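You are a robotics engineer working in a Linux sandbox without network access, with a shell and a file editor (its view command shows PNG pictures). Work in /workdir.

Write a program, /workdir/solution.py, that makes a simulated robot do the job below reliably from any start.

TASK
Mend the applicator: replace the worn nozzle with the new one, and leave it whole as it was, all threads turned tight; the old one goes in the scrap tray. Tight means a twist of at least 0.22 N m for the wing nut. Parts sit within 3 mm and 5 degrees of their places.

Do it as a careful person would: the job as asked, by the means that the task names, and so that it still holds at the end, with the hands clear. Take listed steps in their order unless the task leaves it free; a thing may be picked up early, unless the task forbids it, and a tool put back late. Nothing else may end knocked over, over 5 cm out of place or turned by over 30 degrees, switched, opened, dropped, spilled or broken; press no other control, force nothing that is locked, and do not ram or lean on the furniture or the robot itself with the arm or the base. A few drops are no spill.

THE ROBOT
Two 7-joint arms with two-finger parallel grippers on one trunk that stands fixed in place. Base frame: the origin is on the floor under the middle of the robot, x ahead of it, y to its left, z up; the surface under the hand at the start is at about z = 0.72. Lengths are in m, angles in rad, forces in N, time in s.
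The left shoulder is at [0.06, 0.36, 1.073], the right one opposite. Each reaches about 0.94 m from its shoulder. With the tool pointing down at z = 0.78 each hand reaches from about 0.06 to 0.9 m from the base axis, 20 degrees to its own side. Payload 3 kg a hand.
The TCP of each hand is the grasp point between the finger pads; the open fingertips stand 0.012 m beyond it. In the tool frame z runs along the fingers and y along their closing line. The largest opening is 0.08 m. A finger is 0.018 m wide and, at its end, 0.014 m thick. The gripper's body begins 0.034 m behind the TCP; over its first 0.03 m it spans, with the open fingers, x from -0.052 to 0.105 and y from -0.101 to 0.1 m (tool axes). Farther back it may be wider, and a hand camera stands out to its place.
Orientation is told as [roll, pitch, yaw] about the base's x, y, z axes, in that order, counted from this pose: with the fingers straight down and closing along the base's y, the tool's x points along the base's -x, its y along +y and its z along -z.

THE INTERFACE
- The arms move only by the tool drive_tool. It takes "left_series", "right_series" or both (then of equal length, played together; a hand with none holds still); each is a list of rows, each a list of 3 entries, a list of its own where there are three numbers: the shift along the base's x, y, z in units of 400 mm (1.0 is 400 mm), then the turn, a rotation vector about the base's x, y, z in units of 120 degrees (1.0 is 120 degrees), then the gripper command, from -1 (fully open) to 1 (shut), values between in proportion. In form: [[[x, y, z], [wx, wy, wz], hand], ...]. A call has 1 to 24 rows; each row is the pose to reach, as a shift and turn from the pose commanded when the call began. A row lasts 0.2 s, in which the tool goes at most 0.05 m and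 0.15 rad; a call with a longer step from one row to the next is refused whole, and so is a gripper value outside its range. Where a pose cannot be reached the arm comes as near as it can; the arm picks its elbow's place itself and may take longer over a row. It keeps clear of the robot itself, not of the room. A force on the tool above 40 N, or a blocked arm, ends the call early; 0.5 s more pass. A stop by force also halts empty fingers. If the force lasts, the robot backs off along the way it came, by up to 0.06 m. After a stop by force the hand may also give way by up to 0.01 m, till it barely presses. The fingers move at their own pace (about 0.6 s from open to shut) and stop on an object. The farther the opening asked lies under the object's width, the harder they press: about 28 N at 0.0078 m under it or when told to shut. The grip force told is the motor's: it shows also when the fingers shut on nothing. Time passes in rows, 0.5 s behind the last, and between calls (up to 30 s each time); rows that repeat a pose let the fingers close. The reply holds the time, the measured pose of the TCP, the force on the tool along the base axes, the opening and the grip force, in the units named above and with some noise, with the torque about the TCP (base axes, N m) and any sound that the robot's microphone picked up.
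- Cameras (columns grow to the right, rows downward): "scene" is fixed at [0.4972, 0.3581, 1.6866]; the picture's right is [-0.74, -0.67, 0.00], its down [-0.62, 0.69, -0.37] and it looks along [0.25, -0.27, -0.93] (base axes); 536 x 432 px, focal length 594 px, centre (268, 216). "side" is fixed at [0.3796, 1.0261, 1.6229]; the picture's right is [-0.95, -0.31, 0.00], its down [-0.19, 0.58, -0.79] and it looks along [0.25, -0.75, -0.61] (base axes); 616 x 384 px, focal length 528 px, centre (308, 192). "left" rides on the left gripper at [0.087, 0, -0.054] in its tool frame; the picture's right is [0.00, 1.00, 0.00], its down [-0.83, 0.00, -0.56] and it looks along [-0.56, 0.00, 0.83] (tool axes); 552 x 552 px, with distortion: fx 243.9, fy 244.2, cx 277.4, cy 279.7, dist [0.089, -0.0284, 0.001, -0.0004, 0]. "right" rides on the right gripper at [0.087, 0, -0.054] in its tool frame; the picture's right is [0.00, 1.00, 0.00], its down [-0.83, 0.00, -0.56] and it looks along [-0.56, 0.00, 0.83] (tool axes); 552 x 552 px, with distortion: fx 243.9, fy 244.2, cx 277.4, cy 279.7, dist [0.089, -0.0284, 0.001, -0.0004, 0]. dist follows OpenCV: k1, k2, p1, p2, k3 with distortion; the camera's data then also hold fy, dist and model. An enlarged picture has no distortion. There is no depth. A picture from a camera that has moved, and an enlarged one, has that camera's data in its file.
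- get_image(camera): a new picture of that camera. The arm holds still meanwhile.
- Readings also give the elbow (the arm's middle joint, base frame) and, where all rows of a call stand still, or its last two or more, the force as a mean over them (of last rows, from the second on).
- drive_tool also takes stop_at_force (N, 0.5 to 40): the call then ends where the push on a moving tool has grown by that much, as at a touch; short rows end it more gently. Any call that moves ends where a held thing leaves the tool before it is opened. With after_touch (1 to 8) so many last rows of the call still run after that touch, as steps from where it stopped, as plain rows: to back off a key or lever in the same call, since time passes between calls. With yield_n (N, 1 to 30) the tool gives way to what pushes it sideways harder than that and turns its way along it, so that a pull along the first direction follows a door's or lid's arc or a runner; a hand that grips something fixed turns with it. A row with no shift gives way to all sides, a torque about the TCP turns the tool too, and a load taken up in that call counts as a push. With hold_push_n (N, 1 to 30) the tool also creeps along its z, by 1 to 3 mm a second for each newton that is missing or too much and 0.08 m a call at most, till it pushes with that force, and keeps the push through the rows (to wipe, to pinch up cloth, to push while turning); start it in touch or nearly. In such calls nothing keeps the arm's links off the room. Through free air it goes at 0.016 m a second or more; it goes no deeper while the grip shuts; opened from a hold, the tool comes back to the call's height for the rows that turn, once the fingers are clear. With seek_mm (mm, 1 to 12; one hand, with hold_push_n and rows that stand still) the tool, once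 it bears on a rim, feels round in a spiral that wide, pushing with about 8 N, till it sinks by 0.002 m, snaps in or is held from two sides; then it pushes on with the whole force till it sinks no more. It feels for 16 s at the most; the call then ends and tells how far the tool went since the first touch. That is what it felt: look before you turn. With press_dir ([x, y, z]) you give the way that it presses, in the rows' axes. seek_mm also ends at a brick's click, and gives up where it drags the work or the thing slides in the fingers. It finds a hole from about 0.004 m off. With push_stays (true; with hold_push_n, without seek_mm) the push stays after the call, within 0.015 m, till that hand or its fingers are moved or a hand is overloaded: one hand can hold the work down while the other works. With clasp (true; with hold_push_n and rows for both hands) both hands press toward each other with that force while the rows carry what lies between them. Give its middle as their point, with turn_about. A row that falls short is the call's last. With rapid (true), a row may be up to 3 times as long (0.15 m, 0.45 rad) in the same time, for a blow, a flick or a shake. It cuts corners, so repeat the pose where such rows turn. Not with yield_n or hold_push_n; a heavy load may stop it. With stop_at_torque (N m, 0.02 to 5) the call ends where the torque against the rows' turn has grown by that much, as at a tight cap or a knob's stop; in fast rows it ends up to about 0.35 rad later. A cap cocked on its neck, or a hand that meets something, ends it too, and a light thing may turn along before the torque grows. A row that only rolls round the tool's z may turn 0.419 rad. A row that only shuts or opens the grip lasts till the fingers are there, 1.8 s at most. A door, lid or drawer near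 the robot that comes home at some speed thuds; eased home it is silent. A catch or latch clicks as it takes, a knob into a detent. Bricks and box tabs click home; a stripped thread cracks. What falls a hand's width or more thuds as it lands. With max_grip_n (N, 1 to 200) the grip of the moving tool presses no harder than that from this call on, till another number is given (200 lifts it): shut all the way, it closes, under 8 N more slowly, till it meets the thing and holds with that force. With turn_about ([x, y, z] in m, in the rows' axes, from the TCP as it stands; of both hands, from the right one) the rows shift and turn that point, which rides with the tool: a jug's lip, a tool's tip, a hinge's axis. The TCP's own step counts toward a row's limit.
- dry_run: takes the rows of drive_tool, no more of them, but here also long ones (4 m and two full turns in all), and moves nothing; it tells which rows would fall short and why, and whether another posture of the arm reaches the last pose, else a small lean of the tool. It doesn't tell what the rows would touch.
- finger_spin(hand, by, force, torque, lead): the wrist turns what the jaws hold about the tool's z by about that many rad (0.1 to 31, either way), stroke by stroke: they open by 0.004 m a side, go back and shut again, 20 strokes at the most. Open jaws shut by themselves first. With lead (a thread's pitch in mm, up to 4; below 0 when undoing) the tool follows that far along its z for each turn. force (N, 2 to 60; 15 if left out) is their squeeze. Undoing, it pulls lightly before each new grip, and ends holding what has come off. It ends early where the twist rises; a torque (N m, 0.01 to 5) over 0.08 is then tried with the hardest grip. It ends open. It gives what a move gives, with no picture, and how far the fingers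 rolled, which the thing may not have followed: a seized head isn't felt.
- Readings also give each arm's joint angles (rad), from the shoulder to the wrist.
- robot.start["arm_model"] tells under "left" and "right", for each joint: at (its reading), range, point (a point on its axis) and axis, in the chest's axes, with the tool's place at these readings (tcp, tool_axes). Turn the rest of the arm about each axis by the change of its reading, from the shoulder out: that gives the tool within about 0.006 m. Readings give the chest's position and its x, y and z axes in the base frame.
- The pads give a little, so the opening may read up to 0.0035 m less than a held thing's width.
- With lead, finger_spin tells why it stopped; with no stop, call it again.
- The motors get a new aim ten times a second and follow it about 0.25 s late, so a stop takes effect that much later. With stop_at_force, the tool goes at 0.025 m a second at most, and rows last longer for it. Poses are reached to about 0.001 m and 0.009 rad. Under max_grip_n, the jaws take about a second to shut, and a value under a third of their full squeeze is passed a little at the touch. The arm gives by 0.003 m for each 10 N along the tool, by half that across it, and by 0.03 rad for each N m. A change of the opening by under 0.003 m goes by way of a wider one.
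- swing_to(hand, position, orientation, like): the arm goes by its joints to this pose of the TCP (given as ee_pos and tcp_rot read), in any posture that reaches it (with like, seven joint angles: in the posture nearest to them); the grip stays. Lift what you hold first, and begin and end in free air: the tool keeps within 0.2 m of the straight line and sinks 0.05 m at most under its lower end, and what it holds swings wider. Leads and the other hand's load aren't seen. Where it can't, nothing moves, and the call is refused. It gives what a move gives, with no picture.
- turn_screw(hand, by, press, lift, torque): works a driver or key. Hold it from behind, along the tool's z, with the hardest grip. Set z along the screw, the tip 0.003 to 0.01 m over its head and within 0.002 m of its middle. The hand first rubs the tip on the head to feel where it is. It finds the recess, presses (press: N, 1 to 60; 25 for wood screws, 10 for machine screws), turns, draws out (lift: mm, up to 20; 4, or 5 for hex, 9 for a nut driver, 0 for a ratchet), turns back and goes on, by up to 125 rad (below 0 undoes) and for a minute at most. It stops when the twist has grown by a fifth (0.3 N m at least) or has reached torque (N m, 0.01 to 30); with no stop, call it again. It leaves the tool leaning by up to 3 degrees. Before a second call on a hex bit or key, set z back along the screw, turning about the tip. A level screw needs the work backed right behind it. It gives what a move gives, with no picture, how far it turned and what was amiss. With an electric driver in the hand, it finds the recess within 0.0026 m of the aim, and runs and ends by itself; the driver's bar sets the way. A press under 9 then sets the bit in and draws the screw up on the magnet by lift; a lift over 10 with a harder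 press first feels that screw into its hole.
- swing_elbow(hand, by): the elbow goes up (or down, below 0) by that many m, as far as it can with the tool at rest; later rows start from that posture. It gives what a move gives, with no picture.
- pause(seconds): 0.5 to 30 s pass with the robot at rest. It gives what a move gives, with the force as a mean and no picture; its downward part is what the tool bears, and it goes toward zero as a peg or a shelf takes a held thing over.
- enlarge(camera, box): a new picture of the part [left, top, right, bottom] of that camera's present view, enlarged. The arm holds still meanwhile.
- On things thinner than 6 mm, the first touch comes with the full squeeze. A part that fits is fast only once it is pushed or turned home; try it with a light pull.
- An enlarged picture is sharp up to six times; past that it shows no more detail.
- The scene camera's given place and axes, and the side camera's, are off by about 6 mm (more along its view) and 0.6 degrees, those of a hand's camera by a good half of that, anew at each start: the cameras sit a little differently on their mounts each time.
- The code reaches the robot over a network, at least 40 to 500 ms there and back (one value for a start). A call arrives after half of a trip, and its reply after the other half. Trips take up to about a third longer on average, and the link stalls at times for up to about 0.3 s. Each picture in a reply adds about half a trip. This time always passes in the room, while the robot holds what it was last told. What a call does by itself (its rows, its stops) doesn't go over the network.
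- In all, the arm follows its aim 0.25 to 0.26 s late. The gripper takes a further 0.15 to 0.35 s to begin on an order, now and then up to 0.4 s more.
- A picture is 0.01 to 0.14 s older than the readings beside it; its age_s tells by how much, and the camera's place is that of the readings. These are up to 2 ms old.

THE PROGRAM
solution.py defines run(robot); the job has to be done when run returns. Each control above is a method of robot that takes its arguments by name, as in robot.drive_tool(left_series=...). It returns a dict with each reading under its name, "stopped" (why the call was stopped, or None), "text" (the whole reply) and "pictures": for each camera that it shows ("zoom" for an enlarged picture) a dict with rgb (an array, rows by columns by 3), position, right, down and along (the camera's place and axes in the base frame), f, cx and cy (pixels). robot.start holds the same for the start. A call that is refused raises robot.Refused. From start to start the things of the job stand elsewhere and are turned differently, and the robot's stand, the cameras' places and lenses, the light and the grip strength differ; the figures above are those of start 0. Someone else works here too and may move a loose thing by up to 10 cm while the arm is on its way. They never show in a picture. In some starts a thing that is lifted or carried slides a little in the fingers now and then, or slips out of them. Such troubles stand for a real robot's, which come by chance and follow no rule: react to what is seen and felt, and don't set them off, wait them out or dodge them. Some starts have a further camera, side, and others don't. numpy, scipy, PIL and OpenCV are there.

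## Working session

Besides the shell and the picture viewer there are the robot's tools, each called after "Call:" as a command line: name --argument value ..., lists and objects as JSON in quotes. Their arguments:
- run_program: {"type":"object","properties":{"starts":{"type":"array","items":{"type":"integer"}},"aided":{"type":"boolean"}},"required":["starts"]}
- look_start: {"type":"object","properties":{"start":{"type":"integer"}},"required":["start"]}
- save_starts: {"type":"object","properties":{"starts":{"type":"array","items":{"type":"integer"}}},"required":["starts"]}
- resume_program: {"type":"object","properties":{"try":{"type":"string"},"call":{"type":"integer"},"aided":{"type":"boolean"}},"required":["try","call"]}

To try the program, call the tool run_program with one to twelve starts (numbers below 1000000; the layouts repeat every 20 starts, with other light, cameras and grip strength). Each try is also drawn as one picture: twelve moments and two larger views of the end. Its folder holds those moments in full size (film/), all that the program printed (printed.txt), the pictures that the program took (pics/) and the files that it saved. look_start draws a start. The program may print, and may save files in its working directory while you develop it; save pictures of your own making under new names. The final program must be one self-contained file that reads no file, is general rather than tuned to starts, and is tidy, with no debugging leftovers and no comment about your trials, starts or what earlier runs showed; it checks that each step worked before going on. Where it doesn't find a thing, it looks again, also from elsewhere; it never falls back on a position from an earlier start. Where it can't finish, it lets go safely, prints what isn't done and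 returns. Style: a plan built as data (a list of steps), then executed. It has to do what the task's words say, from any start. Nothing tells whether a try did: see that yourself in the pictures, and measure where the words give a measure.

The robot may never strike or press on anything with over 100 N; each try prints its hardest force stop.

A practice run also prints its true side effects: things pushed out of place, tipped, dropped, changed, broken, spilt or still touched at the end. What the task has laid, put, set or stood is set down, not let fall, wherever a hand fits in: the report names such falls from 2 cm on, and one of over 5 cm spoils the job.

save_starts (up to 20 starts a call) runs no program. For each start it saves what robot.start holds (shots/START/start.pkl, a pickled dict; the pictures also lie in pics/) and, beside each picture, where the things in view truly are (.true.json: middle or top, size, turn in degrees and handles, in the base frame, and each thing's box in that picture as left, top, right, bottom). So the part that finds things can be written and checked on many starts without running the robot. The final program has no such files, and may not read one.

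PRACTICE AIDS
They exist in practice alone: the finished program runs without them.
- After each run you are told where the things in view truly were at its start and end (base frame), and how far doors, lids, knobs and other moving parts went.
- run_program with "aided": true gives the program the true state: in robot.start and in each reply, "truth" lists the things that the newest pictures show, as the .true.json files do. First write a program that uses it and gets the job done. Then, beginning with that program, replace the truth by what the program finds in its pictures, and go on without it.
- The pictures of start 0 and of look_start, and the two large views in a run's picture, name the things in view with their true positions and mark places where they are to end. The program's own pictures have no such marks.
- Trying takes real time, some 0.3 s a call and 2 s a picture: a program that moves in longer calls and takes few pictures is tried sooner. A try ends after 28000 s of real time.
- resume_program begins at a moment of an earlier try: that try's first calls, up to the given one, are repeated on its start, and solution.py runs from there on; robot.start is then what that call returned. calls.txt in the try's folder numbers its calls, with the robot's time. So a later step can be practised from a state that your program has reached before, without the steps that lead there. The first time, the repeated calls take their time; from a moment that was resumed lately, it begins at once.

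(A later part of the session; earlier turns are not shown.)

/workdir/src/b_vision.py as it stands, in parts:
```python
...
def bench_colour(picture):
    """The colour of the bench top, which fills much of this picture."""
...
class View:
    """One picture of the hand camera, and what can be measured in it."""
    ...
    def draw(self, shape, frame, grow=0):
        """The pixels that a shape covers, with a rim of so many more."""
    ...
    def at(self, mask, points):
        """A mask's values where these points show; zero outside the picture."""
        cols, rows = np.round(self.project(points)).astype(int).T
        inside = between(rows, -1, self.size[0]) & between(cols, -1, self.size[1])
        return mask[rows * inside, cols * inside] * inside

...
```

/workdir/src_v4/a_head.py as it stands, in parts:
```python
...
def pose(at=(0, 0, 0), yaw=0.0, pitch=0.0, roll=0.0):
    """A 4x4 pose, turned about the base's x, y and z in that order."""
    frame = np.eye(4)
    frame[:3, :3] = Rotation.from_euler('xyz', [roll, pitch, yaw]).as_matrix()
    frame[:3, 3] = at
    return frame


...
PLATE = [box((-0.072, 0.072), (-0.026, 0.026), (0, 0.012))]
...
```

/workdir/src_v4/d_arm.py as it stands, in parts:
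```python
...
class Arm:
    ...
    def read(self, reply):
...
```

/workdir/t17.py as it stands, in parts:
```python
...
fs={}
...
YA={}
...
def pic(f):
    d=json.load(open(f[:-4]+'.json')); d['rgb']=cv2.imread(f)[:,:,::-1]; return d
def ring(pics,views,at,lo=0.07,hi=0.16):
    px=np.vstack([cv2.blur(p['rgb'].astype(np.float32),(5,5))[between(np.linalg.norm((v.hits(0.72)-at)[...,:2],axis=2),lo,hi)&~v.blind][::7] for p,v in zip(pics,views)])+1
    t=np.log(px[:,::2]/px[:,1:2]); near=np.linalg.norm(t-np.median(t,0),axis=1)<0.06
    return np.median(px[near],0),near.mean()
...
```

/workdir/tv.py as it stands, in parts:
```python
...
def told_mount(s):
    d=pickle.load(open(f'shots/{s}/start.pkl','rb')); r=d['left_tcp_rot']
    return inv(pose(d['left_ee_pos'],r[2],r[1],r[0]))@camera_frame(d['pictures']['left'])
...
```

```bash
cd /workdir && cat src/f_steps.py
```

```text
# ---------------------------------------------------------------- the job

STUD_SIDE = {'left nut': -1, 'right nut': 1}
HUB_WIDTH, NUT_OPENING = 0.017, 0.034
TIGHT = 0.22            # N m, as the task asks
TIGHTEN_TO = 0.65


class Job(Worker):
    """The steps of the plan. Each can be called again after a Trouble."""

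    def __init__(self, robot):
        super().__init__(robot)
        self.parts = {name: Part(name, kind) for name, kind in [
            ('clamp plate', CLAMP_PLATE), ('worn nozzle', WORN_NOZZLE), ('new nozzle', NEW_NOZZLE),
            ('left nut', WING_NUT), ('right nut', WING_NUT), ('scrap tray', SCRAP_TRAY)]}
        self.undone = dict.fromkeys(STUD_SIDE, 0.0)  # radians by which each nut stands above its seat
        self.thread = dict.fromkeys(STUD_SIDE, PI)   # radians from each nut's seat to its thread's end, at most
        self.on_stud = set(STUD_SIDE)

    # Getting ready.

    def clear_right_arm(self):
        arm = Arm(self.robot, 'right')
        arm.move(Aim(*(arm.shoulder + (0.29, -0.14, -0.02))))

    def picture_from(self, *aims):
        self.arm.move(*aims, hold=2)
        return self.look()

    def find_plate(self):
        """Pictures from high above the bench, and the clamp plate's pose in them."""
        views, plain = [], replace(CLAMP_PLATE, creases=())
        height = BENCH_ABOUT + PLATE_SEAT
        for x in (0.58, 0.68, 0.48):
            views += [self.picture_from(Aim(x, y, BENCH_ABOUT + 0.29)) for y in (0.32, 0.12, -0.08)]
            centres = clumps(plain, views, (), between(SPACE[..., 2] - height, -0.009, 0.021))
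            for score, plate in best_first(locate(plain, views, (), height, centre, False)[0] for centre in centres):
                if score > 0.48:
                    return views, pose(plate[:3, 3], wrap(heading(plate) + PI / 2, PI) - PI / 2)
        raise Trouble('the applicator is nowhere to be seen')

    def survey(self):
        """Calibrate the camera on the applicator, feel its height, find the parts and map the bench."""
        views, plate = self.find_plate()
        x, y, z = plate[:3, 3]
        high, near = Aim(x, y, z + 0.20), Aim(x, y, z + 0.095)
        views += [self.picture_from(high.but(x=x - 0.04, y=y - 0.2, yaw=-PI / 2)),
                  self.picture_from(high.but(y=y + 0.05, yaw=-PI / 2))]
        close = [self.picture_from(near.but(yaw=yaw)) for yaw in (-PI / 2, -0.5, 0.5, 1.4)]
        x, y = calibrate(views + close, plate)[0][:2, 3]
        tip = z + NOZZLE_SEAT + 0.061 + 0.012
        self.arm.move(Aim(x, y, tip + 0.025, 1.4), Aim(x, y, tip + 0.025, 1.4, opening=0.0))
        if not self.arm.lower(tip - 0.03):
            raise Trouble('the hand did not feel the nozzle where it was seen')
        plate[2, 3] += self.arm.at.z - tip
        self.arm.move(near.but(yaw=1.4, opening=0.0))
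        views += close + [self.picture_from(high.but(yaw=1.4)),
                          self.picture_from(high.but(x=x - 0.04, y=y - 0.2, yaw=1.2))]
        for _ in range(2):
            self.applicator, self.correction = calibrate(views, plate)
            plate = self.applicator
            for view in views:
                view.correct(self.correction)
        self.note_seats()
        for name in ('clamp plate', 'worn nozzle', *STUD_SIDE):
            self.parts[name].frame = self.seats[name].copy()
        for view in views:
            self.mark_known(view)
        for name in STUD_SIDE:
            self.see_wings(self.parts[name], close)
        if not self.confirm(self.parts['clamp plate'], close):
            raise Trouble('what was taken for the applicator does not look like it')
        self.map_bench(views)

    def map_bench(self, views):
        loose = [self.parts['new nozzle'], self.parts['scrap tray']]
        for part in loose:
            part.frame = None
            found = self.sightings(part, views, self.likely_places(part, views), False)
            part.frame = found[0][1] if found and found[0][0] > SURE else None
        self.bench = Bench(views, self.level, self.solids())
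        for part in loose:
            if part.frame is None:
                self.search(part)
                self.bench = Bench(views, self.level, self.solids())

    def note_seats(self):
        socket = shifted(self.applicator, UP * NOZZLE_SEAT)
        self.seats = {'clamp plate': self.applicator, 'worn nozzle': socket, 'new nozzle': socket}
        for name, side in STUD_SIDE.items():
            self.seats[name] = self.applicator @ pose((side * STUD_SPAN, 0, NUT_SEAT))

    def see_wings(self, nut, views):
        """Find which way the wings of a nut on its stud point."""
        frames = [pose(nut.frame[:3, 3], yaw) for yaw in np.arange(0, PI, PI / 24)]
        nut.frame = max(frames, key=lambda frame: agreement(WING_NUT, frame, views))

    # The nuts.

    def find_nut(self, name):
        """The nut of this name. If it has been lost, look for it and note whether it is on its stud."""
        nut, seat = self.parts[name], self.seats[name]
        if nut.lost:
            self.search(nut)
            if (apart(nut.frame, seat) < 0.004 and lean(nut.frame) < 0.25
                    and 0 < nut.frame[2, 3] - seat[2, 3] + 0.004 < STUD_TOP - NUT_SEAT + 0.003):
                self.on_stud.add(name)
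            else:
                self.on_stud.discard(name)
        return nut

    def stroke_ends(self, nut):
        """The hand's yaws between which it turns a nut."""
        high = self.arm.bearing(self.seats[nut.name][:3, 3]) + 1.7
        return high - PI, high

    def nut_aim(self, nut, yaw):
        x, y, z = self.seats[nut.name][:3, 3]
        return Aim(x, y, z + self.undone[nut.name] * THREAD_LEAD + WING_NUT.grip_height, yaw, opening=NUT_OPENING)

    def grip_nut(self, nut, yaw):
        """Take the fingers over the wings to this yaw, and shut them on the hub."""
        arm, goal = self.arm, self.nut_aim(nut, yaw)
        above = goal.raised(0.026)
        if np.linalg.norm(np.subtract(arm.aim[:3], goal[:3])) < 0.008:
            arm.move(arm.aim.but(opening=NUT_OPENING), above.but(yaw=arm.aim.yaw), above, goal.raised(0.012), goal,
                     goal.but(opening=0.0), turn=0.4)
        else:
            self.travel(above)
            self.see_wings(nut, [self.look()])
            goal = goal.but(yaw=yaw + wrap(heading(nut.frame) - yaw, PI))
            arm.move(goal.raised(0.026))
            self.descend(goal)
            arm.set_opening(0.0)
        if abs(arm.at.opening - HUB_WIDTH) > 0.004:
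            nut.lost = True
            raise Trouble(f'the fingers did not close on the hub of the {nut.name}')

    def turn_nut(self, nut, yaw, **how):
        """Turn the gripped nut until the hand has this yaw, following the thread."""
        arm, start = self.arm, self.arm.aim
        stopped = arm.move(start.but(yaw=yaw).raised((yaw - start.yaw) * THREAD_LEAD), **how)
        self.undone[nut.name] += arm.aim.yaw - start.yaw
        nut.frame = pose(self.seats[nut.name][:3, 3] + UP * self.undone[nut.name] * THREAD_LEAD, arm.aim.yaw)
        return stopped

    def feel_stud(self, name):
        """Correct a stud's place by the side force on the hand that grips its nut."""
        self.seats[name][:2, 3] += np.clip(0.4 * (self.arm.GIVE * self.arm.force)[:2], -0.0004, 0.0004)

    def thread_holds(self):
        """Pull lightly on the gripped nut."""
        before = self.arm.at.z
        self.arm.move(self.arm.aim.raised(0.0035), hold=2)
        return self.arm.at.z - before < 0.0014

    def unscrew(self, name):
        """Turn a nut until it lifts off its stud."""
        nut = self.find_nut(name)
        low, high = self.stroke_ends(nut)
        for _ in range(30):
            if name not in self.on_stud:
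                return
            self.grip_nut(nut, low - 0.4 + (heading(nut.frame) - low + 0.4) % PI)
            if self.undone[name] < 0.8:
                self.turn_nut(nut, min(self.arm.aim.yaw + 0.8, high), turn=0.07)
            if self.undone[name] < self.thread[name]:   # else it has been off before, and sits loose
                self.turn_nut(nut, high, turn=0.4, stop_at_torque=0.3)
                self.feel_stud(name)
            if self.thread_holds():
                self.thread[name] = self.undone[name] + PI
                continue
            self.undone[name] = self.thread[name]
            self.on_stud.remove(name)
            self.hold(nut, pose(UP * WING_NUT.grip_height), True)
            if self.arm.move(self.arm.aim.raised(0.014), step=0.003, stop_at_force=7) and self.arm.force[2] < -2:
                self.held = None
                self.on_stud.add(name)
                self.thread[name] += PI
                self.arm.move(self.nut_aim(nut, self.arm.aim.yaw).but(opening=0.0))
            self.check_hold()
        raise Trouble(f'the {name} does not come off')

    def remove_nut(self, name):
        self.unscrew(name)
        self.put_aside(name)

    def put_on_stud(self, name):
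        """Stand a nut on its stud and turn it until a pull shows that the thread has caught."""
        nut = self.find_nut(name)
        low, high = self.stroke_ends(nut)
        if name not in self.on_stud:
            start = self.seats[name][:3, 3] + UP * self.thread[name] * THREAD_LEAD
            places = [(pose(start, high + spin), 0.0) for spin in WING_NUT.spins]
            self.take(nut, places)
            seat = min(places, key=lambda place: abs(self.aim_to_put(place[0]).yaw - high))[0]
            self.push_home(seat, self.applicator[2, 3] + STUD_TOP - start[2], 0.0035)
            self.on_stud.add(name)
        for _ in range(3):
            self.undone[name] = self.thread[name]
            for _ in range(2):
                self.grip_nut(nut, high + 0.4 - (high + 0.4 - heading(nut.frame)) % PI)
                self.arm.move(self.arm.aim.raised(-0.001))
                self.turn_nut(nut, low, turn=0.3)
            self.arm.move(self.arm.aim.raised(0.001))
            if self.thread_holds():
                return
            self.arm.lower(self.arm.aim.z - 0.006)
        self.on_stud.remove(name)
        raise Trouble(f'the thread of the {name} does not catch')

    def threaded_nut(self, name):
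        nut = self.find_nut(name)
        if name not in self.on_stud:
            self.put_on_stud(name)
        return nut

    def leave_nut(self):
        self.arm.set_opening(NUT_OPENING)
        self.back_off()

    def run_down(self, name):
        """Turn a nut nearly down to where it sat, so that the plate stays level."""
        nut = self.threaded_nut(name)
        low, high = self.stroke_ends(nut)
        while self.undone[name] > PI + 0.3:
            self.grip_nut(nut, high + 0.4 - (high + 0.4 - heading(nut.frame)) % PI)
            if self.turn_nut(nut, max(low, self.arm.aim.yaw - self.undone[name] + PI), turn=0.4, stop_at_torque=0.3):
                break
        self.leave_nut()

    def tighten(self, name):
        """Turn a nut till it resists, then in small steps till it bears a steady twist well above tight."""
        arm, nut = self.arm, self.threaded_nut(name)
        low, high = self.stroke_ends(nut)
        while self.undone[name] > -6 * PI:
            self.grip_nut(nut, high + 0.8 - (high + 0.8 - heading(nut.frame)) % PI)
            resists = self.turn_nut(nut, low, turn=0.07, stop_at_torque=0.4)
            while resists and arm.aim.yaw > low - 0.5:
                self.turn_nut(nut, arm.aim.yaw - 0.07, hold=3)
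                if arm.twist > TIGHTEN_TO:
                    print(f'the {name} is tight: it bore {arm.twist:.2f} N m ({TIGHT} asked)')
                    arm.move(arm.aim.but(yaw=arm.aim.yaw + 0.12))
                    self.leave_nut()
                    return
        raise Trouble(f'the {name} does not get tight')

    # The other parts.

    def reserve_room(self):
        """Keep room for the worn nozzle in the tray, and the best bare spot for the plate and the fingers."""
        plate = self.parts['clamp plate']
        self.reserved[self.parts['worn nozzle']] = [turned((0, 0.025), (0.061, 0.025))], self.tray_places(0.01)[0][0]
        place = self.best_move(plate, usual_grips(CLAMP_PLATE), self.free_places(plate)).place
        self.reserved[plate] = PLATE + [box((-0.01, 0.01), (-0.05, 0.05), (0, 0.012))], place

    def put_aside(self, name):
        part = self.parts[name]
        self.take(part, self.free_places(part))
        self.set_down(self.choose_place(self.free_places(part)))

    def clear_plate(self):
        """Find the plate and, if it lies on or against the applicator, put it aside."""
        plate = self.parts['clamp plate']
        if plate.lost:
            self.search(plate)
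        if self.held or plate.kind.centre(plate.frame)[2] > self.level + 0.015:
            self.put_aside(plate.name)

    def tray_places(self, nearest=0.0):
        """Poses for a nozzle in the tray, from its middle toward the arm."""
        at = self.parts['scrap tray'].frame[:3, 3] + UP * TRAY_FLOOR
        bearing = self.arm.bearing(at)
        return [(pose(at - off * np.array([np.cos(bearing), np.sin(bearing), 0]), spin), 12 * off)
                for off in (nearest, 0.012, 0.024) for spin in WORN_NOZZLE.spins]

    def in_tray(self, part):
        x, y, z = carry(inv(self.parts['scrap tray'].frame), part.kind.centre(part.frame))
        return max(abs(x), abs(y)) < 0.052 and z < 0.04

    def scrap_worn_nozzle(self):
        worn, tray = self.parts['worn nozzle'], self.parts['scrap tray']
        if worn.lost:
            self.search(worn)
        if not self.held and self.in_tray(worn) and sum(apart(worn.frame, old) < 0.06 for old in worn.awkward) > 2:
            print('the worn nozzle fell into the tray and cannot be gripped there; it stays as it lies')
            return
        self.take(worn, self.tray_places(), look=not self.is_seated(worn))
        for _ in range(4):
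            if tray.lost:
                self.search(tray)
            planned = tray.frame
            self.travel(self.aim_to_put(self.choose_place(self.tray_places())).raised(0.045))
            tray.lost = not self.confirm(tray, [self.look()])
            if not tray.lost and apart(planned, tray.frame) < 0.01:
                break
        else:
            raise Trouble('the scrap tray does not stay where it was seen')
        self.set_down(self.choose_place(self.tray_places()))
        if not self.in_tray(worn):
            raise Trouble('the worn nozzle is not in the tray')

    def is_seated(self, part):
        off = np.linalg.norm(part.frame[:3, 3] - self.seats[part.name][:3, 3])
        return not part.lost and part is not self.held and off < 0.003 and lean(part.frame) < np.radians(5)

    def fit_part(self, name, spins, entry):
        """Fetch a part, push it home at one of the (spin, extra cost) pairs and see that it sits there."""
        part, seat = self.parts[name], self.seats[name]
        if part.lost or self.is_seated(part) and not self.examine(part, seat):
            self.search(part)
        if self.is_seated(part):
            return
        places = [(seat @ pose(yaw=spin), extra) for spin, extra in spins]
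        self.take(part, places)
        self.push_home(self.choose_place(places), entry, 0.004)
        part.frame = pose(seat[:3, 3], heading(part.frame))
        self.back_off()
        if not (self.confirm(part, [self.look()]) and self.is_seated(part)):
            part.lost = True
            raise Trouble(f'the {name} does not sit in its place')

    def fit_new_nozzle(self):
        self.fit_part('new nozzle', [(spin, 0.0) for spin in NEW_NOZZLE.spins], BODY_TOP - NOZZLE_SEAT)

    def fit_plate(self):
        self.fit_part('clamp plate', [(0.0, 0.0), (PI, 8.0)], NOZZLE_SEAT + 0.061)

    def inspect(self):
        """Measure from all sides how the parts sit."""
        views = self.views_round(self.applicator[:2, 3], 0.165)
        for name in ('clamp plate', 'new nozzle', *STUD_SIDE):
            part = self.parts[name]
            if part.kind is WING_NUT:
                self.see_wings(part, views)
            seen = self.confirm(part, views, FREE if part.kind is CLAMP_PLATE else SHIFTS)
            off, tilt = np.linalg.norm(part.frame[:3, 3] - self.seats[name][:3, 3]), np.degrees(lean(part.frame))
            if not seen or off > 0.003 or tilt > 5:
                raise Trouble(f'the {name} is not seen in its place')
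            print(f'the {name} sits {off * 1000:.1f} mm from its place and leans {tilt:.1f} degrees')

    def look_into_tray(self):
        """See that the worn nozzle is still in the tray; if not, put it there again."""
        worn, tray = self.parts['worn nozzle'], self.parts['scrap tray']
        if not self.held:
            views = self.views_round(tray.frame[:2, 3], 0.15)
            for part in (tray, worn):
                if part.lost or not self.confirm(part, views):
                    self.search(part)
        if self.held or not self.in_tray(worn):
            self.scrap_worn_nozzle()

    # Coming away.

    def recover(self):
        """After a Trouble: get the hand into free air, with whatever it still holds."""
        arm = self.arm
        if mishap := self.review_hold():
            print(mishap)
        if not self.held:
            if arm.aim.opening == 0 and arm.at.opening > 0.004:     # the fingers may have caught something else
                arm.move(arm.aim, hold=2)
                arm.lower(arm.aim.z - 0.05 * (arm.at.opening > 0.004))
            arm.set_opening(float(np.clip(arm.at.opening + 0.017, NUT_OPENING, 0.08)))
        arm.move(arm.within_reach(arm.aim.raised(0.04)), step=0.005, stop_at_force=15)
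        self.check_hold()

    def let_go(self):
        """Put down whatever is held."""
        if self.held:
            try:
                self.set_down(self.choose_place(self.better_places(self.held, self.free_places(self.held))))
            except Trouble:
                if self.held:
                    self.arm.lower(self.level, step=0.004)
                    self.release()

    def withdraw(self):
        arm = self.arm
        arm.move(arm.within_reach(arm.aim.but(z=max(arm.aim.z, arm.home.z - 0.05))), arm.home)


class Step(NamedTuple):
    words: str
    action: callable
    args: tuple = ()
    repairs: tuple = ()     # steps that set things right again before another attempt


PLATE_ASIDE = Step('put the clamp plate aside', Job.clear_plate)
FIT_NOZZLE = Step('fit the new nozzle', Job.fit_new_nozzle)
PLAN = [
    Step('move the right arm out of the way', Job.clear_right_arm),
    Step('survey the bench', Job.survey),
    Step('find room for the parts', Job.reserve_room),
    Step('unscrew the left nut and put it aside', Job.remove_nut, ('left nut',)),
    Step('unscrew the right nut and put it aside', Job.remove_nut, ('right nut',)),
    PLATE_ASIDE,
    Step('put the worn nozzle in the scrap tray', Job.scrap_worn_nozzle),
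    FIT_NOZZLE,
    Step('fit the clamp plate', Job.fit_plate, repairs=(PLATE_ASIDE, FIT_NOZZLE)),
    Step('start the left nut on its stud', Job.put_on_stud, ('left nut',)),
    Step('run the left nut down', Job.run_down, ('left nut',)),
    Step('start the right nut on its stud', Job.put_on_stud, ('right nut',)),
    Step('run the right nut down', Job.run_down, ('right nut',)),
    Step('tighten the right nut', Job.tighten, ('right nut',)),
    Step('tighten the left nut', Job.tighten, ('left nut',)),
    Step('try the right nut again', Job.tighten, ('right nut',)),
    Step('inspect the applicator', Job.inspect),
    Step('look into the scrap tray', Job.look_into_tray),
]
ATTEMPTS = 7


def carry_out(job, step):
    """Whether the step could be done within a few attempts."""
    for attempt in range(ATTEMPTS):
        try:
            if attempt:
                job.recover()
                if not all(carry_out(job, repair) for repair in step.repairs):
                    return False
            step.action(job, *step.args)
            return True
        except (Trouble, ValueError) as trouble:    # ValueError: a fit or a choice had nothing to work on
            print(f'{step.words}: {trouble}')
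    return False


def run(robot):
    job = Job(robot)
    left = list(PLAN)
    while left and carry_out(job, left[0]):
        print(f'done: {left.pop(0).words}')
    if left:
        carry_out(job, Step('let go', Job.recover))
        carry_out(job, Step('put down what is held', Job.let_go))
        print('NOT DONE: ' + '; '.join(step.words for step in left))
    carry_out(job, Step('withdraw the hand', Job.withdraw))
```

```bash
cd /workdir && cat src/z_dev.py && cat t17.py && cat t15.py && cat tv.py && cat exp/first.py && cat ed.py && cat build.sh && ls
```

```text
# ======== development logging ========
import pickle as _pk, time as _time
_plain_run = run
NAMES={'left nut':'wing nut','right nut':'wing nut'}
SKIP=()
RESUME=None
EXPERIMENT=None
STOP_AFTER=None
LOST=None
FIRST=None
THREAD=40.8
CASES=()
MAXCALLS=1300
MAXCPU=1500
CALL=None
DROPS=None      # function(spy, rows) -> row index at which to let go, or None
KEEP=('correction','applicator','seats','undone','thread','on_stud','mount','grip','bumps','wood','width','firm')
class Budget(Exception): pass
class Spy:
    def __init__(s, r):
        s.r=r; s.start=r.start; s.Refused=r.Refused; s.n=0; s.truth=r.start.get('truth'); s.t=0; s.log=open('log.txt','w'); s.np=0; s.last={}; s.step=''
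    def say(s,*a): print(f'[{s.n} {s.t:.0f}s]',*a,file=s.log,flush=True)
    def get_image(s,**k):
        s.n+=1; r=s.r.get_image(**k); s.truth=r.get('truth',s.truth); s.np+=1
        p=dict(r['pictures'][k['camera']]); 
        cv2.imwrite(f'v{s.n:03d}.jpg',p['rgb'][:,:,::-1],[1,95]); del p['rgb']
        j=s.job
        _pk.dump(dict(pic=p,truth=s.truth,mount=j.mount,corr=j.correction,opening=j.arm.at.opening,app=j.applicator,parts={n:q.frame for n,q in j.parts.items()},lost=[n for n,q in j.parts.items() if q.lost],held=j.held and j.held.name,grip=j.grip),open(f'v{s.n:03d}.pkl','wb'))
        s.say('picture'); return r
    def drive_tool(s,**k):
        at=DROPS(s,k) if DROPS and s.job.held and 'left_series' in k else None
        if at is not None:
            rows=k['left_series']; s.say('INJECT DROP',s.job.held.name,at,len(rows))
            for r in rows[at:at+3]: r[2]=float(max(1-(s.job.width+0.022)/0.04,-1))
            rows=rows[:at+3]; k['left_series']=(rows+[[rows[-1][0],rows[-1][1],1.0]]*2)[:24]
        s.n+=1; r=s.r.drive_tool(**k); s.truth=r.get('truth',s.truth); s.t=r['time_s']
        s.watch()
        if at is not None: r['stopped']='the held thing left the tool; the commanded pose is now the measured one'
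        extra=[x[:150] for x in r['text'].split('\n') if not x.startswith(('left_','right_','chest','time_s','stops so','left joints allow','right joints allow'))]
        extra.insert(0,np.round(r['left_joint angles'],1).tolist())
        if s.n>MAXCALLS or _time.process_time()>MAXCPU: s.say('BUDGET'); raise Budget
        s.say('  drive',len(k.get('left_series',[])),{a:b for a,b in k.items() if 'series' not in a} or '',r['left_ee_pos'],r['left_tcp_rot'],'F',r['left_wrist_force'],'T',r['left_wrist_torque'][2],'w',r['left_grip_width'],extra or '')
        return r
    def swing_to(s,**k):
        s.n+=1; r=s.r.swing_to(**k); s.t=r['time_s']; s.say('  SWING',r['left_ee_pos'],r['left_tcp_rot'],np.round(r['left_joint angles'],1).tolist(),r['stopped']); return r
    def watch(s):
        j=s.job; held=j.held and NAMES.get(j.held.name,j.held.name)
        for t in s.truth or []:
            n=t['name']; c=np.array(t.get('centre',t.get('top')))
            if n=='wing nut': continue
            if n in s.last and n!=held and np.linalg.norm(c-s.last[n])>0.004: s.say('MOVED',n,s.last[n],'->',c,t.get('yaw'),t.get('tilt'))
            s.last[n]=c
    def err(s,part):
        if part is None or part.frame is None: return ''
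        c=carry(part.frame,part.kind.middle); out=f'{part.name} at {np.round(c,4)} yaw {np.degrees(heading(part.frame)):.1f} lean {np.degrees(lean(part.frame)):.1f}'
        T=[t for t in s.truth or [] if t['name']==NAMES.get(part.name,part.name)]
        if T:
            t=min(T,key=lambda t:np.linalg.norm(t['centre']-c))
            out+=f" | err {np.round((c-t['centre'])*1000,1)} true yaw {t['yaw']} tilt {t['tilt']}"
        return out
def _wrap(cls,name,spy):
    f=getattr(cls,name)
    def g(self,*a,**k):
        part=next((x for x in a if isinstance(x,Part)),None) or self.held; t0=_time.process_time()
        try: r=f(self,*a,**k)
        except Trouble as t: spy.say(name,'TROUBLE',t); raise
        if name=='sightings': spy.say(name,part.name,f'{_time.process_time()-t0:.1f}s',[(round(float(s),2),np.round(part.kind.centre(fr),3).tolist(),round(np.degrees(lean(fr)))) for s,fr in r[:5]]); return r
        if name=='best_move':
            if r.grip is None: return r
            h0=part.frame@r.grip.frame; h1=r.place@r.grip.frame; d=lambda h: np.round(np.degrees(self.arm.aim_for(h,0)[3:6])).tolist()
            spy.say(name,part.name,f'{_time.process_time()-t0:.1f}s cost {r.cost:.1f}/{r.crowding:.1f} w {r.grip.width:.3f}',np.round(h0[:3,3],3),d(h0),'->',np.round(h1[:3,3],3),d(h1),'tilt',round(np.degrees(lean(r.place)))); return r
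        spy.say(name,r if isinstance(r,(bool,np.bool_)) else '',spy.err(part),f'agree {spy.ag:.2f}' if name in('confirm',) else '', 'inhand '+str(np.round(inv(self.grip)[:3,3]*1000,1)) if name in('check_grip','take') and self.held else '', np.round(self.seats[part.name][:2,3],4) if name=='turn_nut' else '')
        return r
    setattr(cls,name,g)
def run(robot):
    global agreement
    spy=Spy(robot); spy.ag=spy.sc=0; globals()['SPY']=spy
    if CASES:
        import re as _re
        def far(c):
            l=[l for l in open('/workdir/runs/'+c[0].split('/')[0]+'/log.txt') if l.startswith(f'[{c[2]} ') and '  drive' in l][0]
            return np.linalg.norm(np.array(eval(_re.search(r'\[0\.[^]]*\]',l).group(0)))-robot.start['left_ee_pos'])
        globals().update(zip(('RESUME','LOST','CALL','FIRST','STOP_AFTER'),min(CASES,key=far)))
    if RESUME:
        import re as _re
        base=_pk.load(open('/workdir/shots/%d/start.pkl'%(int(_re.search(r'start(\d+)',RESUME).group(1))%20),'rb'))
        spy.start={**base,**robot.start,'pictures':base['pictures']}; globals()['BASE']=base
        spy.n=int(_re.search(r'state(\d+)',RESUME).group(1))
    for n in ('confirm','examine','search','sightings','best_move','take','drag_clear','check_grip','release','see_wings','turn_nut','check_hold'): _wrap(Job,n,spy)
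    ag=agreement
    def agreement(*a): spy.ag=ag(*a); return spy.ag
    init=Job.__init__
    def init2(self,r):
        init(self,r); spy.job=self
        if RESUME:
            words,st,parts,bench,held,aim=_pk.load(open('/workdir/runs/'+RESUME+'.pkl','rb'))
            src=st.pop('src',RESUME.split('/')[0]); spy.src=src
            for n in st.pop('lost',[]): self.parts[n].lost=True
            self.thread.update(st.pop('thread'))
            st.pop('reserved',None); self.__dict__.update(st)
            if 'nozzle' in self.seats: self.seats['new nozzle']=self.seats['worn nozzle']=self.seats['nozzle']
            if self.wood is None: self.wood=bench_colour({'rgb':cv2.imread(f'/workdir/runs/{src}/v003.jpg')[:,:,::-1]})
            for n,fr in parts.items(): self.parts[n].frame=fr
            self.bench=Bench.__new__(Bench); self.bench.__dict__.update(bench); self.held=held and self.parts[held]; self.arm.aim=Aim(*aim)
            self.arm.read(r.start); self.arm.first_joints=np.array(BASE['left_joint angles'])
            if self.held and not self.width: self.width,self.firm=self.arm.at.opening,True
            words=words.replace('put the left nut aside','unscrew the left nut and put it aside').replace('put the right nut aside','unscrew the right nut and put it aside')
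            ws=[s.words for s in PLAN]
            if EXPERIMENT is None: del PLAN[:ws.index(FIRST) if FIRST else ws.index(words)+1]
            if LOST:
                self.arm.aim=self.arm.at; self.held=None; p=self.parts[LOST]; p.lost=True; p.frame=pose(self.arm.at[:3],heading(p.frame)); spy.n=CALL
                if LOST in self.thread and not self.thread[LOST]: self.thread[LOST]=self.undone[LOST]=THREAD
                self.on_stud.discard(LOST); self.recover()
    Job.__init__=init2
    global carry_out
    co=carry_out
    def carry_out(job,step):
        spy.say('=====',step.words); spy.step=step.words; r=co(job,step)
        st={k:v for k,v in job.__dict__.items() if k in KEEP}; st['lost']=[n for n,p in job.parts.items() if p.lost]
        if RESUME: st['src']=spy.src
        _pk.dump((step.words,st,{n:p.frame for n,p in job.parts.items()},job.bench and job.bench.__dict__,job.held and job.held.name,tuple(job.arm.aim)),open(f'state{spy.n:03d}.pkl','wb'))
        return r
    import builtins
    globals()['print']=lambda *a,**k: None if str(a[0]).startswith('done:') else builtins.print(*a,**k)
    if EXPERIMENT:
        job=Job(spy); EXPERIMENT(job); return
    for i,s in enumerate(PLAN):
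        if SKIP and s.words.startswith(SKIP): PLAN[i]=Step(s.words,(lambda job,*a: job.leave_nut()) if s.words.startswith('run the') else (lambda job,*a: None))
    if STOP_AFTER: del PLAN[[s.words for s in PLAN].index(STOP_AFTER)+1:]
    try: _plain_run(spy)
    except Budget: print('BUDGET USED UP')
exec(open('tv.py').read())
import json
fs={}
for r in sorted(glob.glob('runs/0[2-9]*_start*')):
    p=sorted(glob.glob(r+'/pics/*_left.png'))
    if len(p)>=4 and p[1].endswith('004_left.png'): fs[int(re.search(r'start(\d+)',r).group(1))]=p[1:4]
YA={}
for s in range(20):
    t=json.load(open(f'shots/{s}/pics/000_scene.true.json')); t=t if isinstance(t,list) else t.get('things',t)
    YA[s]=[x for x in t if x['name']=='clamp plate']
def pic(f):
    d=json.load(open(f[:-4]+'.json')); d['rgb']=cv2.imread(f)[:,:,::-1]; return d
def ring(pics,views,at,lo=0.07,hi=0.16):
    px=np.vstack([cv2.blur(p['rgb'].astype(np.float32),(5,5))[between(np.linalg.norm((v.hits(0.72)-at)[...,:2],axis=2),lo,hi)&~v.blind][::7] for p,v in zip(pics,views)])+1
    t=np.log(px[:,::2]/px[:,1:2]); near=np.linalg.norm(t-np.median(t,0),axis=1)<0.06
    return np.median(px[near],0),near.mean()
if __name__=='__main__':
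  for s,f in sorted(fs.items()):
    P=[pic(x) for x in f]; old=bench_colour(P[0]); V=[View(p,told_mount(s%20),np.eye(4),0.08,old) for p in P]
    if not YA[s%20]: continue
    c=YA[s%20][0]; at=np.array(c.get('centre',c.get('middle')))
    new,share=ring(P,V,at); d=np.log(new/old)
    print(s,np.round(old),f'tint {np.log(new[0]/new[1]):.2f} {np.log(new[2]/new[1]):.2f} d {d[0]-d[1]:+.3f} {d[2]-d[1]:+.3f} {d[1]:+.2f} share {share:.2f}',flush=True)
exec(open('t12.py').read().split("if __name__")[0])
run=sys.argv[1]
j,views=survey_views(run); print(j.wood)
b=j.bench; H=b.painted(b.ground,j.obstacles())
ims=[]
for v in views:
    im=np.clip(v.sharp*[1.25,1.05,0.8],0,255)[:,:,::-1].astype(np.uint8).copy(); m=wood_mask(v); im[m]=im[m]*0.6+np.array([0,100,0]); ims.append(cv2.resize(im,(368,368)))
m=mapim(H[25:130,50:230],k=2); c=np.zeros((368,368,3),np.uint8); c[:m.shape[0],:m.shape[1]]=m; ims.append(c)
mosaic(ims,4,'view/a.png')
import pickle,glob,sys,time,re
exec(''.join(open(f).read() for f in sorted(glob.glob('src/[a-y]_*.py'))))
def told_mount(s):
    d=pickle.load(open(f'shots/{s}/start.pkl','rb')); r=d['left_tcp_rot']
    return inv(pose(d['left_ee_pos'],r[2],r[1],r[0]))@camera_frame(d['pictures']['left'])
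def load(f,corr=np.eye(4)):
    p,l,t=pickle.load(open(f,'rb')); s=int(re.search(r'start(\d+)',f).group(1))
    return View(p,told_mount(s),corr,l['left_grip_width']),t
def overlay(v,cols=('blue','orange','red','black','grey')):
    im=np.clip(v.sharp*[1.25,1.05,0.8],0,255)*0.55
    C={'blue':(0,120,255),'orange':(255,255,0),'red':(255,0,255),'black':(0,255,0),'grey':(0,255,255)}
    for c in cols: m=v.mask(c); im[m]=im[m]*0.6+0.6*np.array(C[c])
    im[v.blind]=im[v.blind]*1.2+[40,0,0]
    return np.clip(im,0,255).astype(np.uint8)[:,:,::-1]
def mosaic(ims,cols,out):
    ims=list(ims)
    while len(ims)%cols: ims.append(np.zeros_like(ims[0]))
    cv2.imwrite(out,np.vstack([np.hstack(ims[i:i+cols]) for i in range(0,len(ims),cols)]))
def mapim(h,level=0.72,k=2):
    g=np.clip((h-level)/0.15,0,1); im=cv2.applyColorMap((g*255).astype(np.uint8),cv2.COLORMAP_TURBO); im[g==0]=(90,120,150)
    return cv2.resize(im,None,fx=k,fy=k,interpolation=cv2.INTER_NEAREST)
def vload(f):
    d=pickle.load(open(f+'.pkl','rb')); p=dict(d['pic']); p['rgb']=cv2.imread(f+'.jpg')[:,:,::-1].copy()
    v=View(p,d['mount'],d['corr'],d['opening'],wood_of(f.rsplit('/',1)[0]))
    if d['app'] is not None: set_steel(v,d['app'],d['parts']['clamp plate'])
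    return v,d
_W={}
def wood_of(run):
    if run not in _W:
        src=run
        if not glob.glob(run+'/v003.jpg'): src=[r for r in sorted(glob.glob('runs/*_'+run.split('_')[-1])) if glob.glob(r+'/v003.jpg')][-1]
        _W[run]=bench_colour({'rgb':cv2.imread(src+'/v003.jpg')[:,:,::-1]})
    return _W[run]
def set_steel(v,app,plate):
    v.steel=v.draw(BODY+STUDS,app,grow=2)&~(v.draw(PLATE,plate)&(plate[2,3]>app[2,3]-0.01))
def rawim(f): return cv2.imread(f+'.jpg')
def outline(v,im,shape,frame,col):
    cv2.drawContours(im,borders(v.draw(shape,frame)),-1,col,1); return im
def crop(im,box_,k=3):
    l,t,r,b=box_; return cv2.resize(np.ascontiguousarray(im[t:b,l:r]),None,fx=k,fy=k,interpolation=cv2.INTER_NEAREST)
class FakeRobot:
    Refused=Exception
    def __init__(s,start): s.start=pickle.load(open(f'shots/{start%20}/start.pkl','rb'))
def jload(f):
    words,st,parts,bench,held,aim=pickle.load(open(f,'rb'))
    j=Job(FakeRobot(int(re.search(r'start(\d+)',f).group(1)))); st.pop('reserved',None); j.__dict__.update(st)
    for n,fr in parts.items(): j.parts[n].frame=fr
    j.bench=Bench.__new__(Bench); j.bench.__dict__.update(bench); j.held=held and j.parts[held]; j.arm.aim=j.arm.at=Aim(*aim)
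    return j
STOP_AFTER='find room for the parts'
A,B,C,D,E_,F,Z=['src/'+x for x in ('a_head.py','b_vision.py','c_bench.py','d_arm.py','e_job.py','f_steps.py','z_dev.py')]
def sub(f,a,b):
    s=open(f).read(); assert s.count(a)==1,(f,s.count(a),a); open(f,'w').write(s.replace(a,b))
def span(f,a,z,b):
    s=open(f).read(); assert s.count(a)==1,(f,s.count(a),a); i=s.index(a); j=s.index(z,i+len(a)); open(f,'w').write(s[:i]+b+s[j:])
#!/bin/bash
cd /workdir
if [ "$1" = dev ]; then cat src/[a-z]_*.py $2 > solution.py; else cat src/[a-y]_*.py > solution.py; fi
python -c "import ast;ast.parse(open('solution.py').read())" && wc -l solution.py
brief.sh
build.sh
c2.py
chain.py
dead.py
e1.py
e2.py
ed.py
ev.sh
exam.py
exp
exp1.py
exp2.py
exp3.py
exp4.py
exp5.py
exp6.py
exp7.py
exp8.py
fallback_v1.py
fallback_v2.py
lg.sh
lib_dev.py
m.png
mos.py
pics
pix.pkl
pixn.pkl
runs
shots
solution.py
src
src_v1
src_v2
src_v3
src_v4
start0
t1.py
t10.py
t11.py
t12.py
t13.py
t14.py
t15.py
t16.py
t17.py
t2.py
t3.py
t4.py
t5.py
t6.py
t7.py
t8.py
t9.py
tcal.py
tdim.py
tmap.py
tv.py
view
```

```bash
cd /workdir && cat > t18.py <<'EOF'
exec(open('t17.py').read().split("if __name__")[0])
def spread(P,V,at):
    out=[]
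    for p,v in zip(P,V):
        m=v.draw(PLATE,pose((at[0],at[1],at[2]-0.006),np.radians(YAW)))&~v.blind
        out.append(np.log(p['rgb'][m]+5.0))
    x=np.vstack(out); return np.percentile(x[:,2]-x[:,0],70)
for s,f in sorted(fs.items()):
    P=[pic(x) for x in f]; old=bench_colour(P[0]); V=[View(p,told_mount(s%20),np.eye(4),0.08,old) for p in P]
    if not YA[s%20]: continue
    c=YA[s%20][0]; at=np.array(c.get('centre',c.get('middle'))); YAW=c.get('yaw',c.get('turn'))
    new,share=ring(P,V,at)
    med=np.median(P[0]['rgb'].reshape(-1,3),0); mean=P[0]['rgb'].mean((0,1))
    br=lambda w: np.log(w[2]/w[0])
    print(s,np.round(at,2),f'b-r: ring {br(new):.2f} old {br(old):.2f} med {br(med):.2f} mean {br(mean):.2f} plate {spread(P,V,at):.2f}  light ring {new[1]:.0f} med {med[1]:.0f} mean {mean[1]:.0f} share {share:.2f}',flush=True)
EOF
python t18.py; ls runs | grep -c start; ls runs | cut -c1-3 | sort | uniq -c | tail -12
```

```text
7 [0.74 0.15 0.79] b-r: ring -0.50 old -0.50 med -0.35 mean -0.33 plate 1.13  light ring 133 med 124 mean 123 share 0.57
9 [0.74 0.2  0.79] b-r: ring -0.49 old -0.50 med -0.38 mean -0.37 plate 1.10  light ring 154 med 137 mean 136 share 0.68
17 [0.74 0.2  0.79] b-r: ring -0.53 old -0.54 med -0.35 mean -0.39 plate 1.11  light ring 128 med 103 mean 108 share 0.78
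20 [0.74 0.25 0.79] b-r: ring -0.40 old -0.42 med -0.37 mean -0.28 plate 1.23  light ring 121 med 114 mean 110 share 0.67
21 [0.74 0.25 0.79] b-r: ring -0.35 old -0.37 med -0.18 mean -0.23 plate 1.24  light ring 142 med 107 mean 109 share 0.75
22 [0.74 0.25 0.79] b-r: ring -0.43 old -0.44 med -0.32 mean -0.27 plate 1.18  light ring 128 med 118 mean 115 share 0.61
27 [0.74 0.15 0.79] b-r: ring -0.31 old -0.34 med -0.18 mean -0.19 plate 1.32  light ring 129 med 110 mean 111 share 0.57
32 [0.74 0.2  0.79] b-r: ring -0.43 old -0.46 med -0.39 mean -0.32 plate 1.18  light ring 131 med 111 mean 111 share 0.71
34 [0.74 0.2  0.79] b-r: ring -0.34 old -0.37 med -0.30 mean -0.24 plate 1.30  light ring 109 med 93 mean 92 share 0.79
35 [0.74 0.15 0.79] b-r: ring -0.37 old -0.40 med -0.30 mean -0.27 plate 1.23  light ring 129 med 125 mean 122 share 0.58
38 [0.74 0.2  0.79] b-r: ring -0.38 old -0.42 med -0.30 mean -0.27 plate 1.22  light ring 141 med 119 mean 117 share 0.78
40 [0.74 0.25 0.79] b-r: ring -0.43 old -0.44 med -0.36 mean -0.31 plate 1.19  light ring 121 med 104 mean 101 share 0.66
41 [0.74 0.25 0.79] b-r: ring -0.45 old -0.47 med -0.30 mean -0.33 plate 1.17  light ring 124 med 102 mean 106 share 0.75
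42 [0.74 0.25 0.79] b-r: ring -0.33 old -0.35 med -0.19 mean -0.21 plate 1.28  light ring 132 med 101 mean 105 share 0.62
49 [0.74 0.2  0.79] b-r: ring -0.45 old -0.47 med -0.35 mean -0.34 plate 1.17  light ring 123 med 107 mean 107 share 0.69
52 [0.74 0.2  0.79] b-r: ring -0.30 old -0.31 med -0.18 mean -0.17 plate 1.32  light ring 133 med 118 mean 117 share 0.72
54 [0.74 0.2  0.79] b-r: ring -0.41 old -0.43 med -0.36 mean -0.30 plate 1.24  light ring 115 med 97 mean 97 share 0.78
55 [0.74 0.15 0.79] b-r: ring -0.42 old -0.43 med -0.24 mean -0.25 plate 1.23  light ring 121 med 107 mean 107 share 0.59
56 [0.74 0.2  0.79] b-r: ring -0.37 old -0.41 med -0.28 mean -0.25 plate 1.25  light ring 122 med 104 mean 104 share 0.78
59 [0.74 0.2  0.79] b-r: ring -0.46 old -0.49 med -0.44 mean -0.34 plate 1.15  light ring 109 med 95 mean 95 share 0.77
61 [0.74 0.25 0.79] b-r: ring -0.32 old -0.34 med -0.27 mean -0.21 plate 1.30  light ring 117 med 107 mean 107 share 0.75
62 [0.74 0.25 0.79] b-r: ring -0.41 old -0.43 med -0.34 mean -0.29 plate 1.18  light ring 124 med 116 mean 115 share 0.62
67 [0.74 0.15 0.79] b-r: ring -0.52 old -0.55 med -0.43 mean -0.41 plate 1.14  light ring 104 med 94 mean 91 share 0.57
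71 [0.74 0.15 0.79] b-r: ring -0.68 old -0.47 med -0.53 mean -0.54 plate 0.95  light ring 117 med 101 mean 101 share 0.58
100 [0.74 0.25 0.79] b-r: ring -0.38 old -0.40 med -0.25 mean -0.25 plate 1.27  light ring 117 med 97 mean 97 share 0.66
114
      1 025
      1 026
      1 027
      1 028
      4 029
     12 030
     12 031
      1 032
      6 033
     12 034
     12 035
      1 036
```

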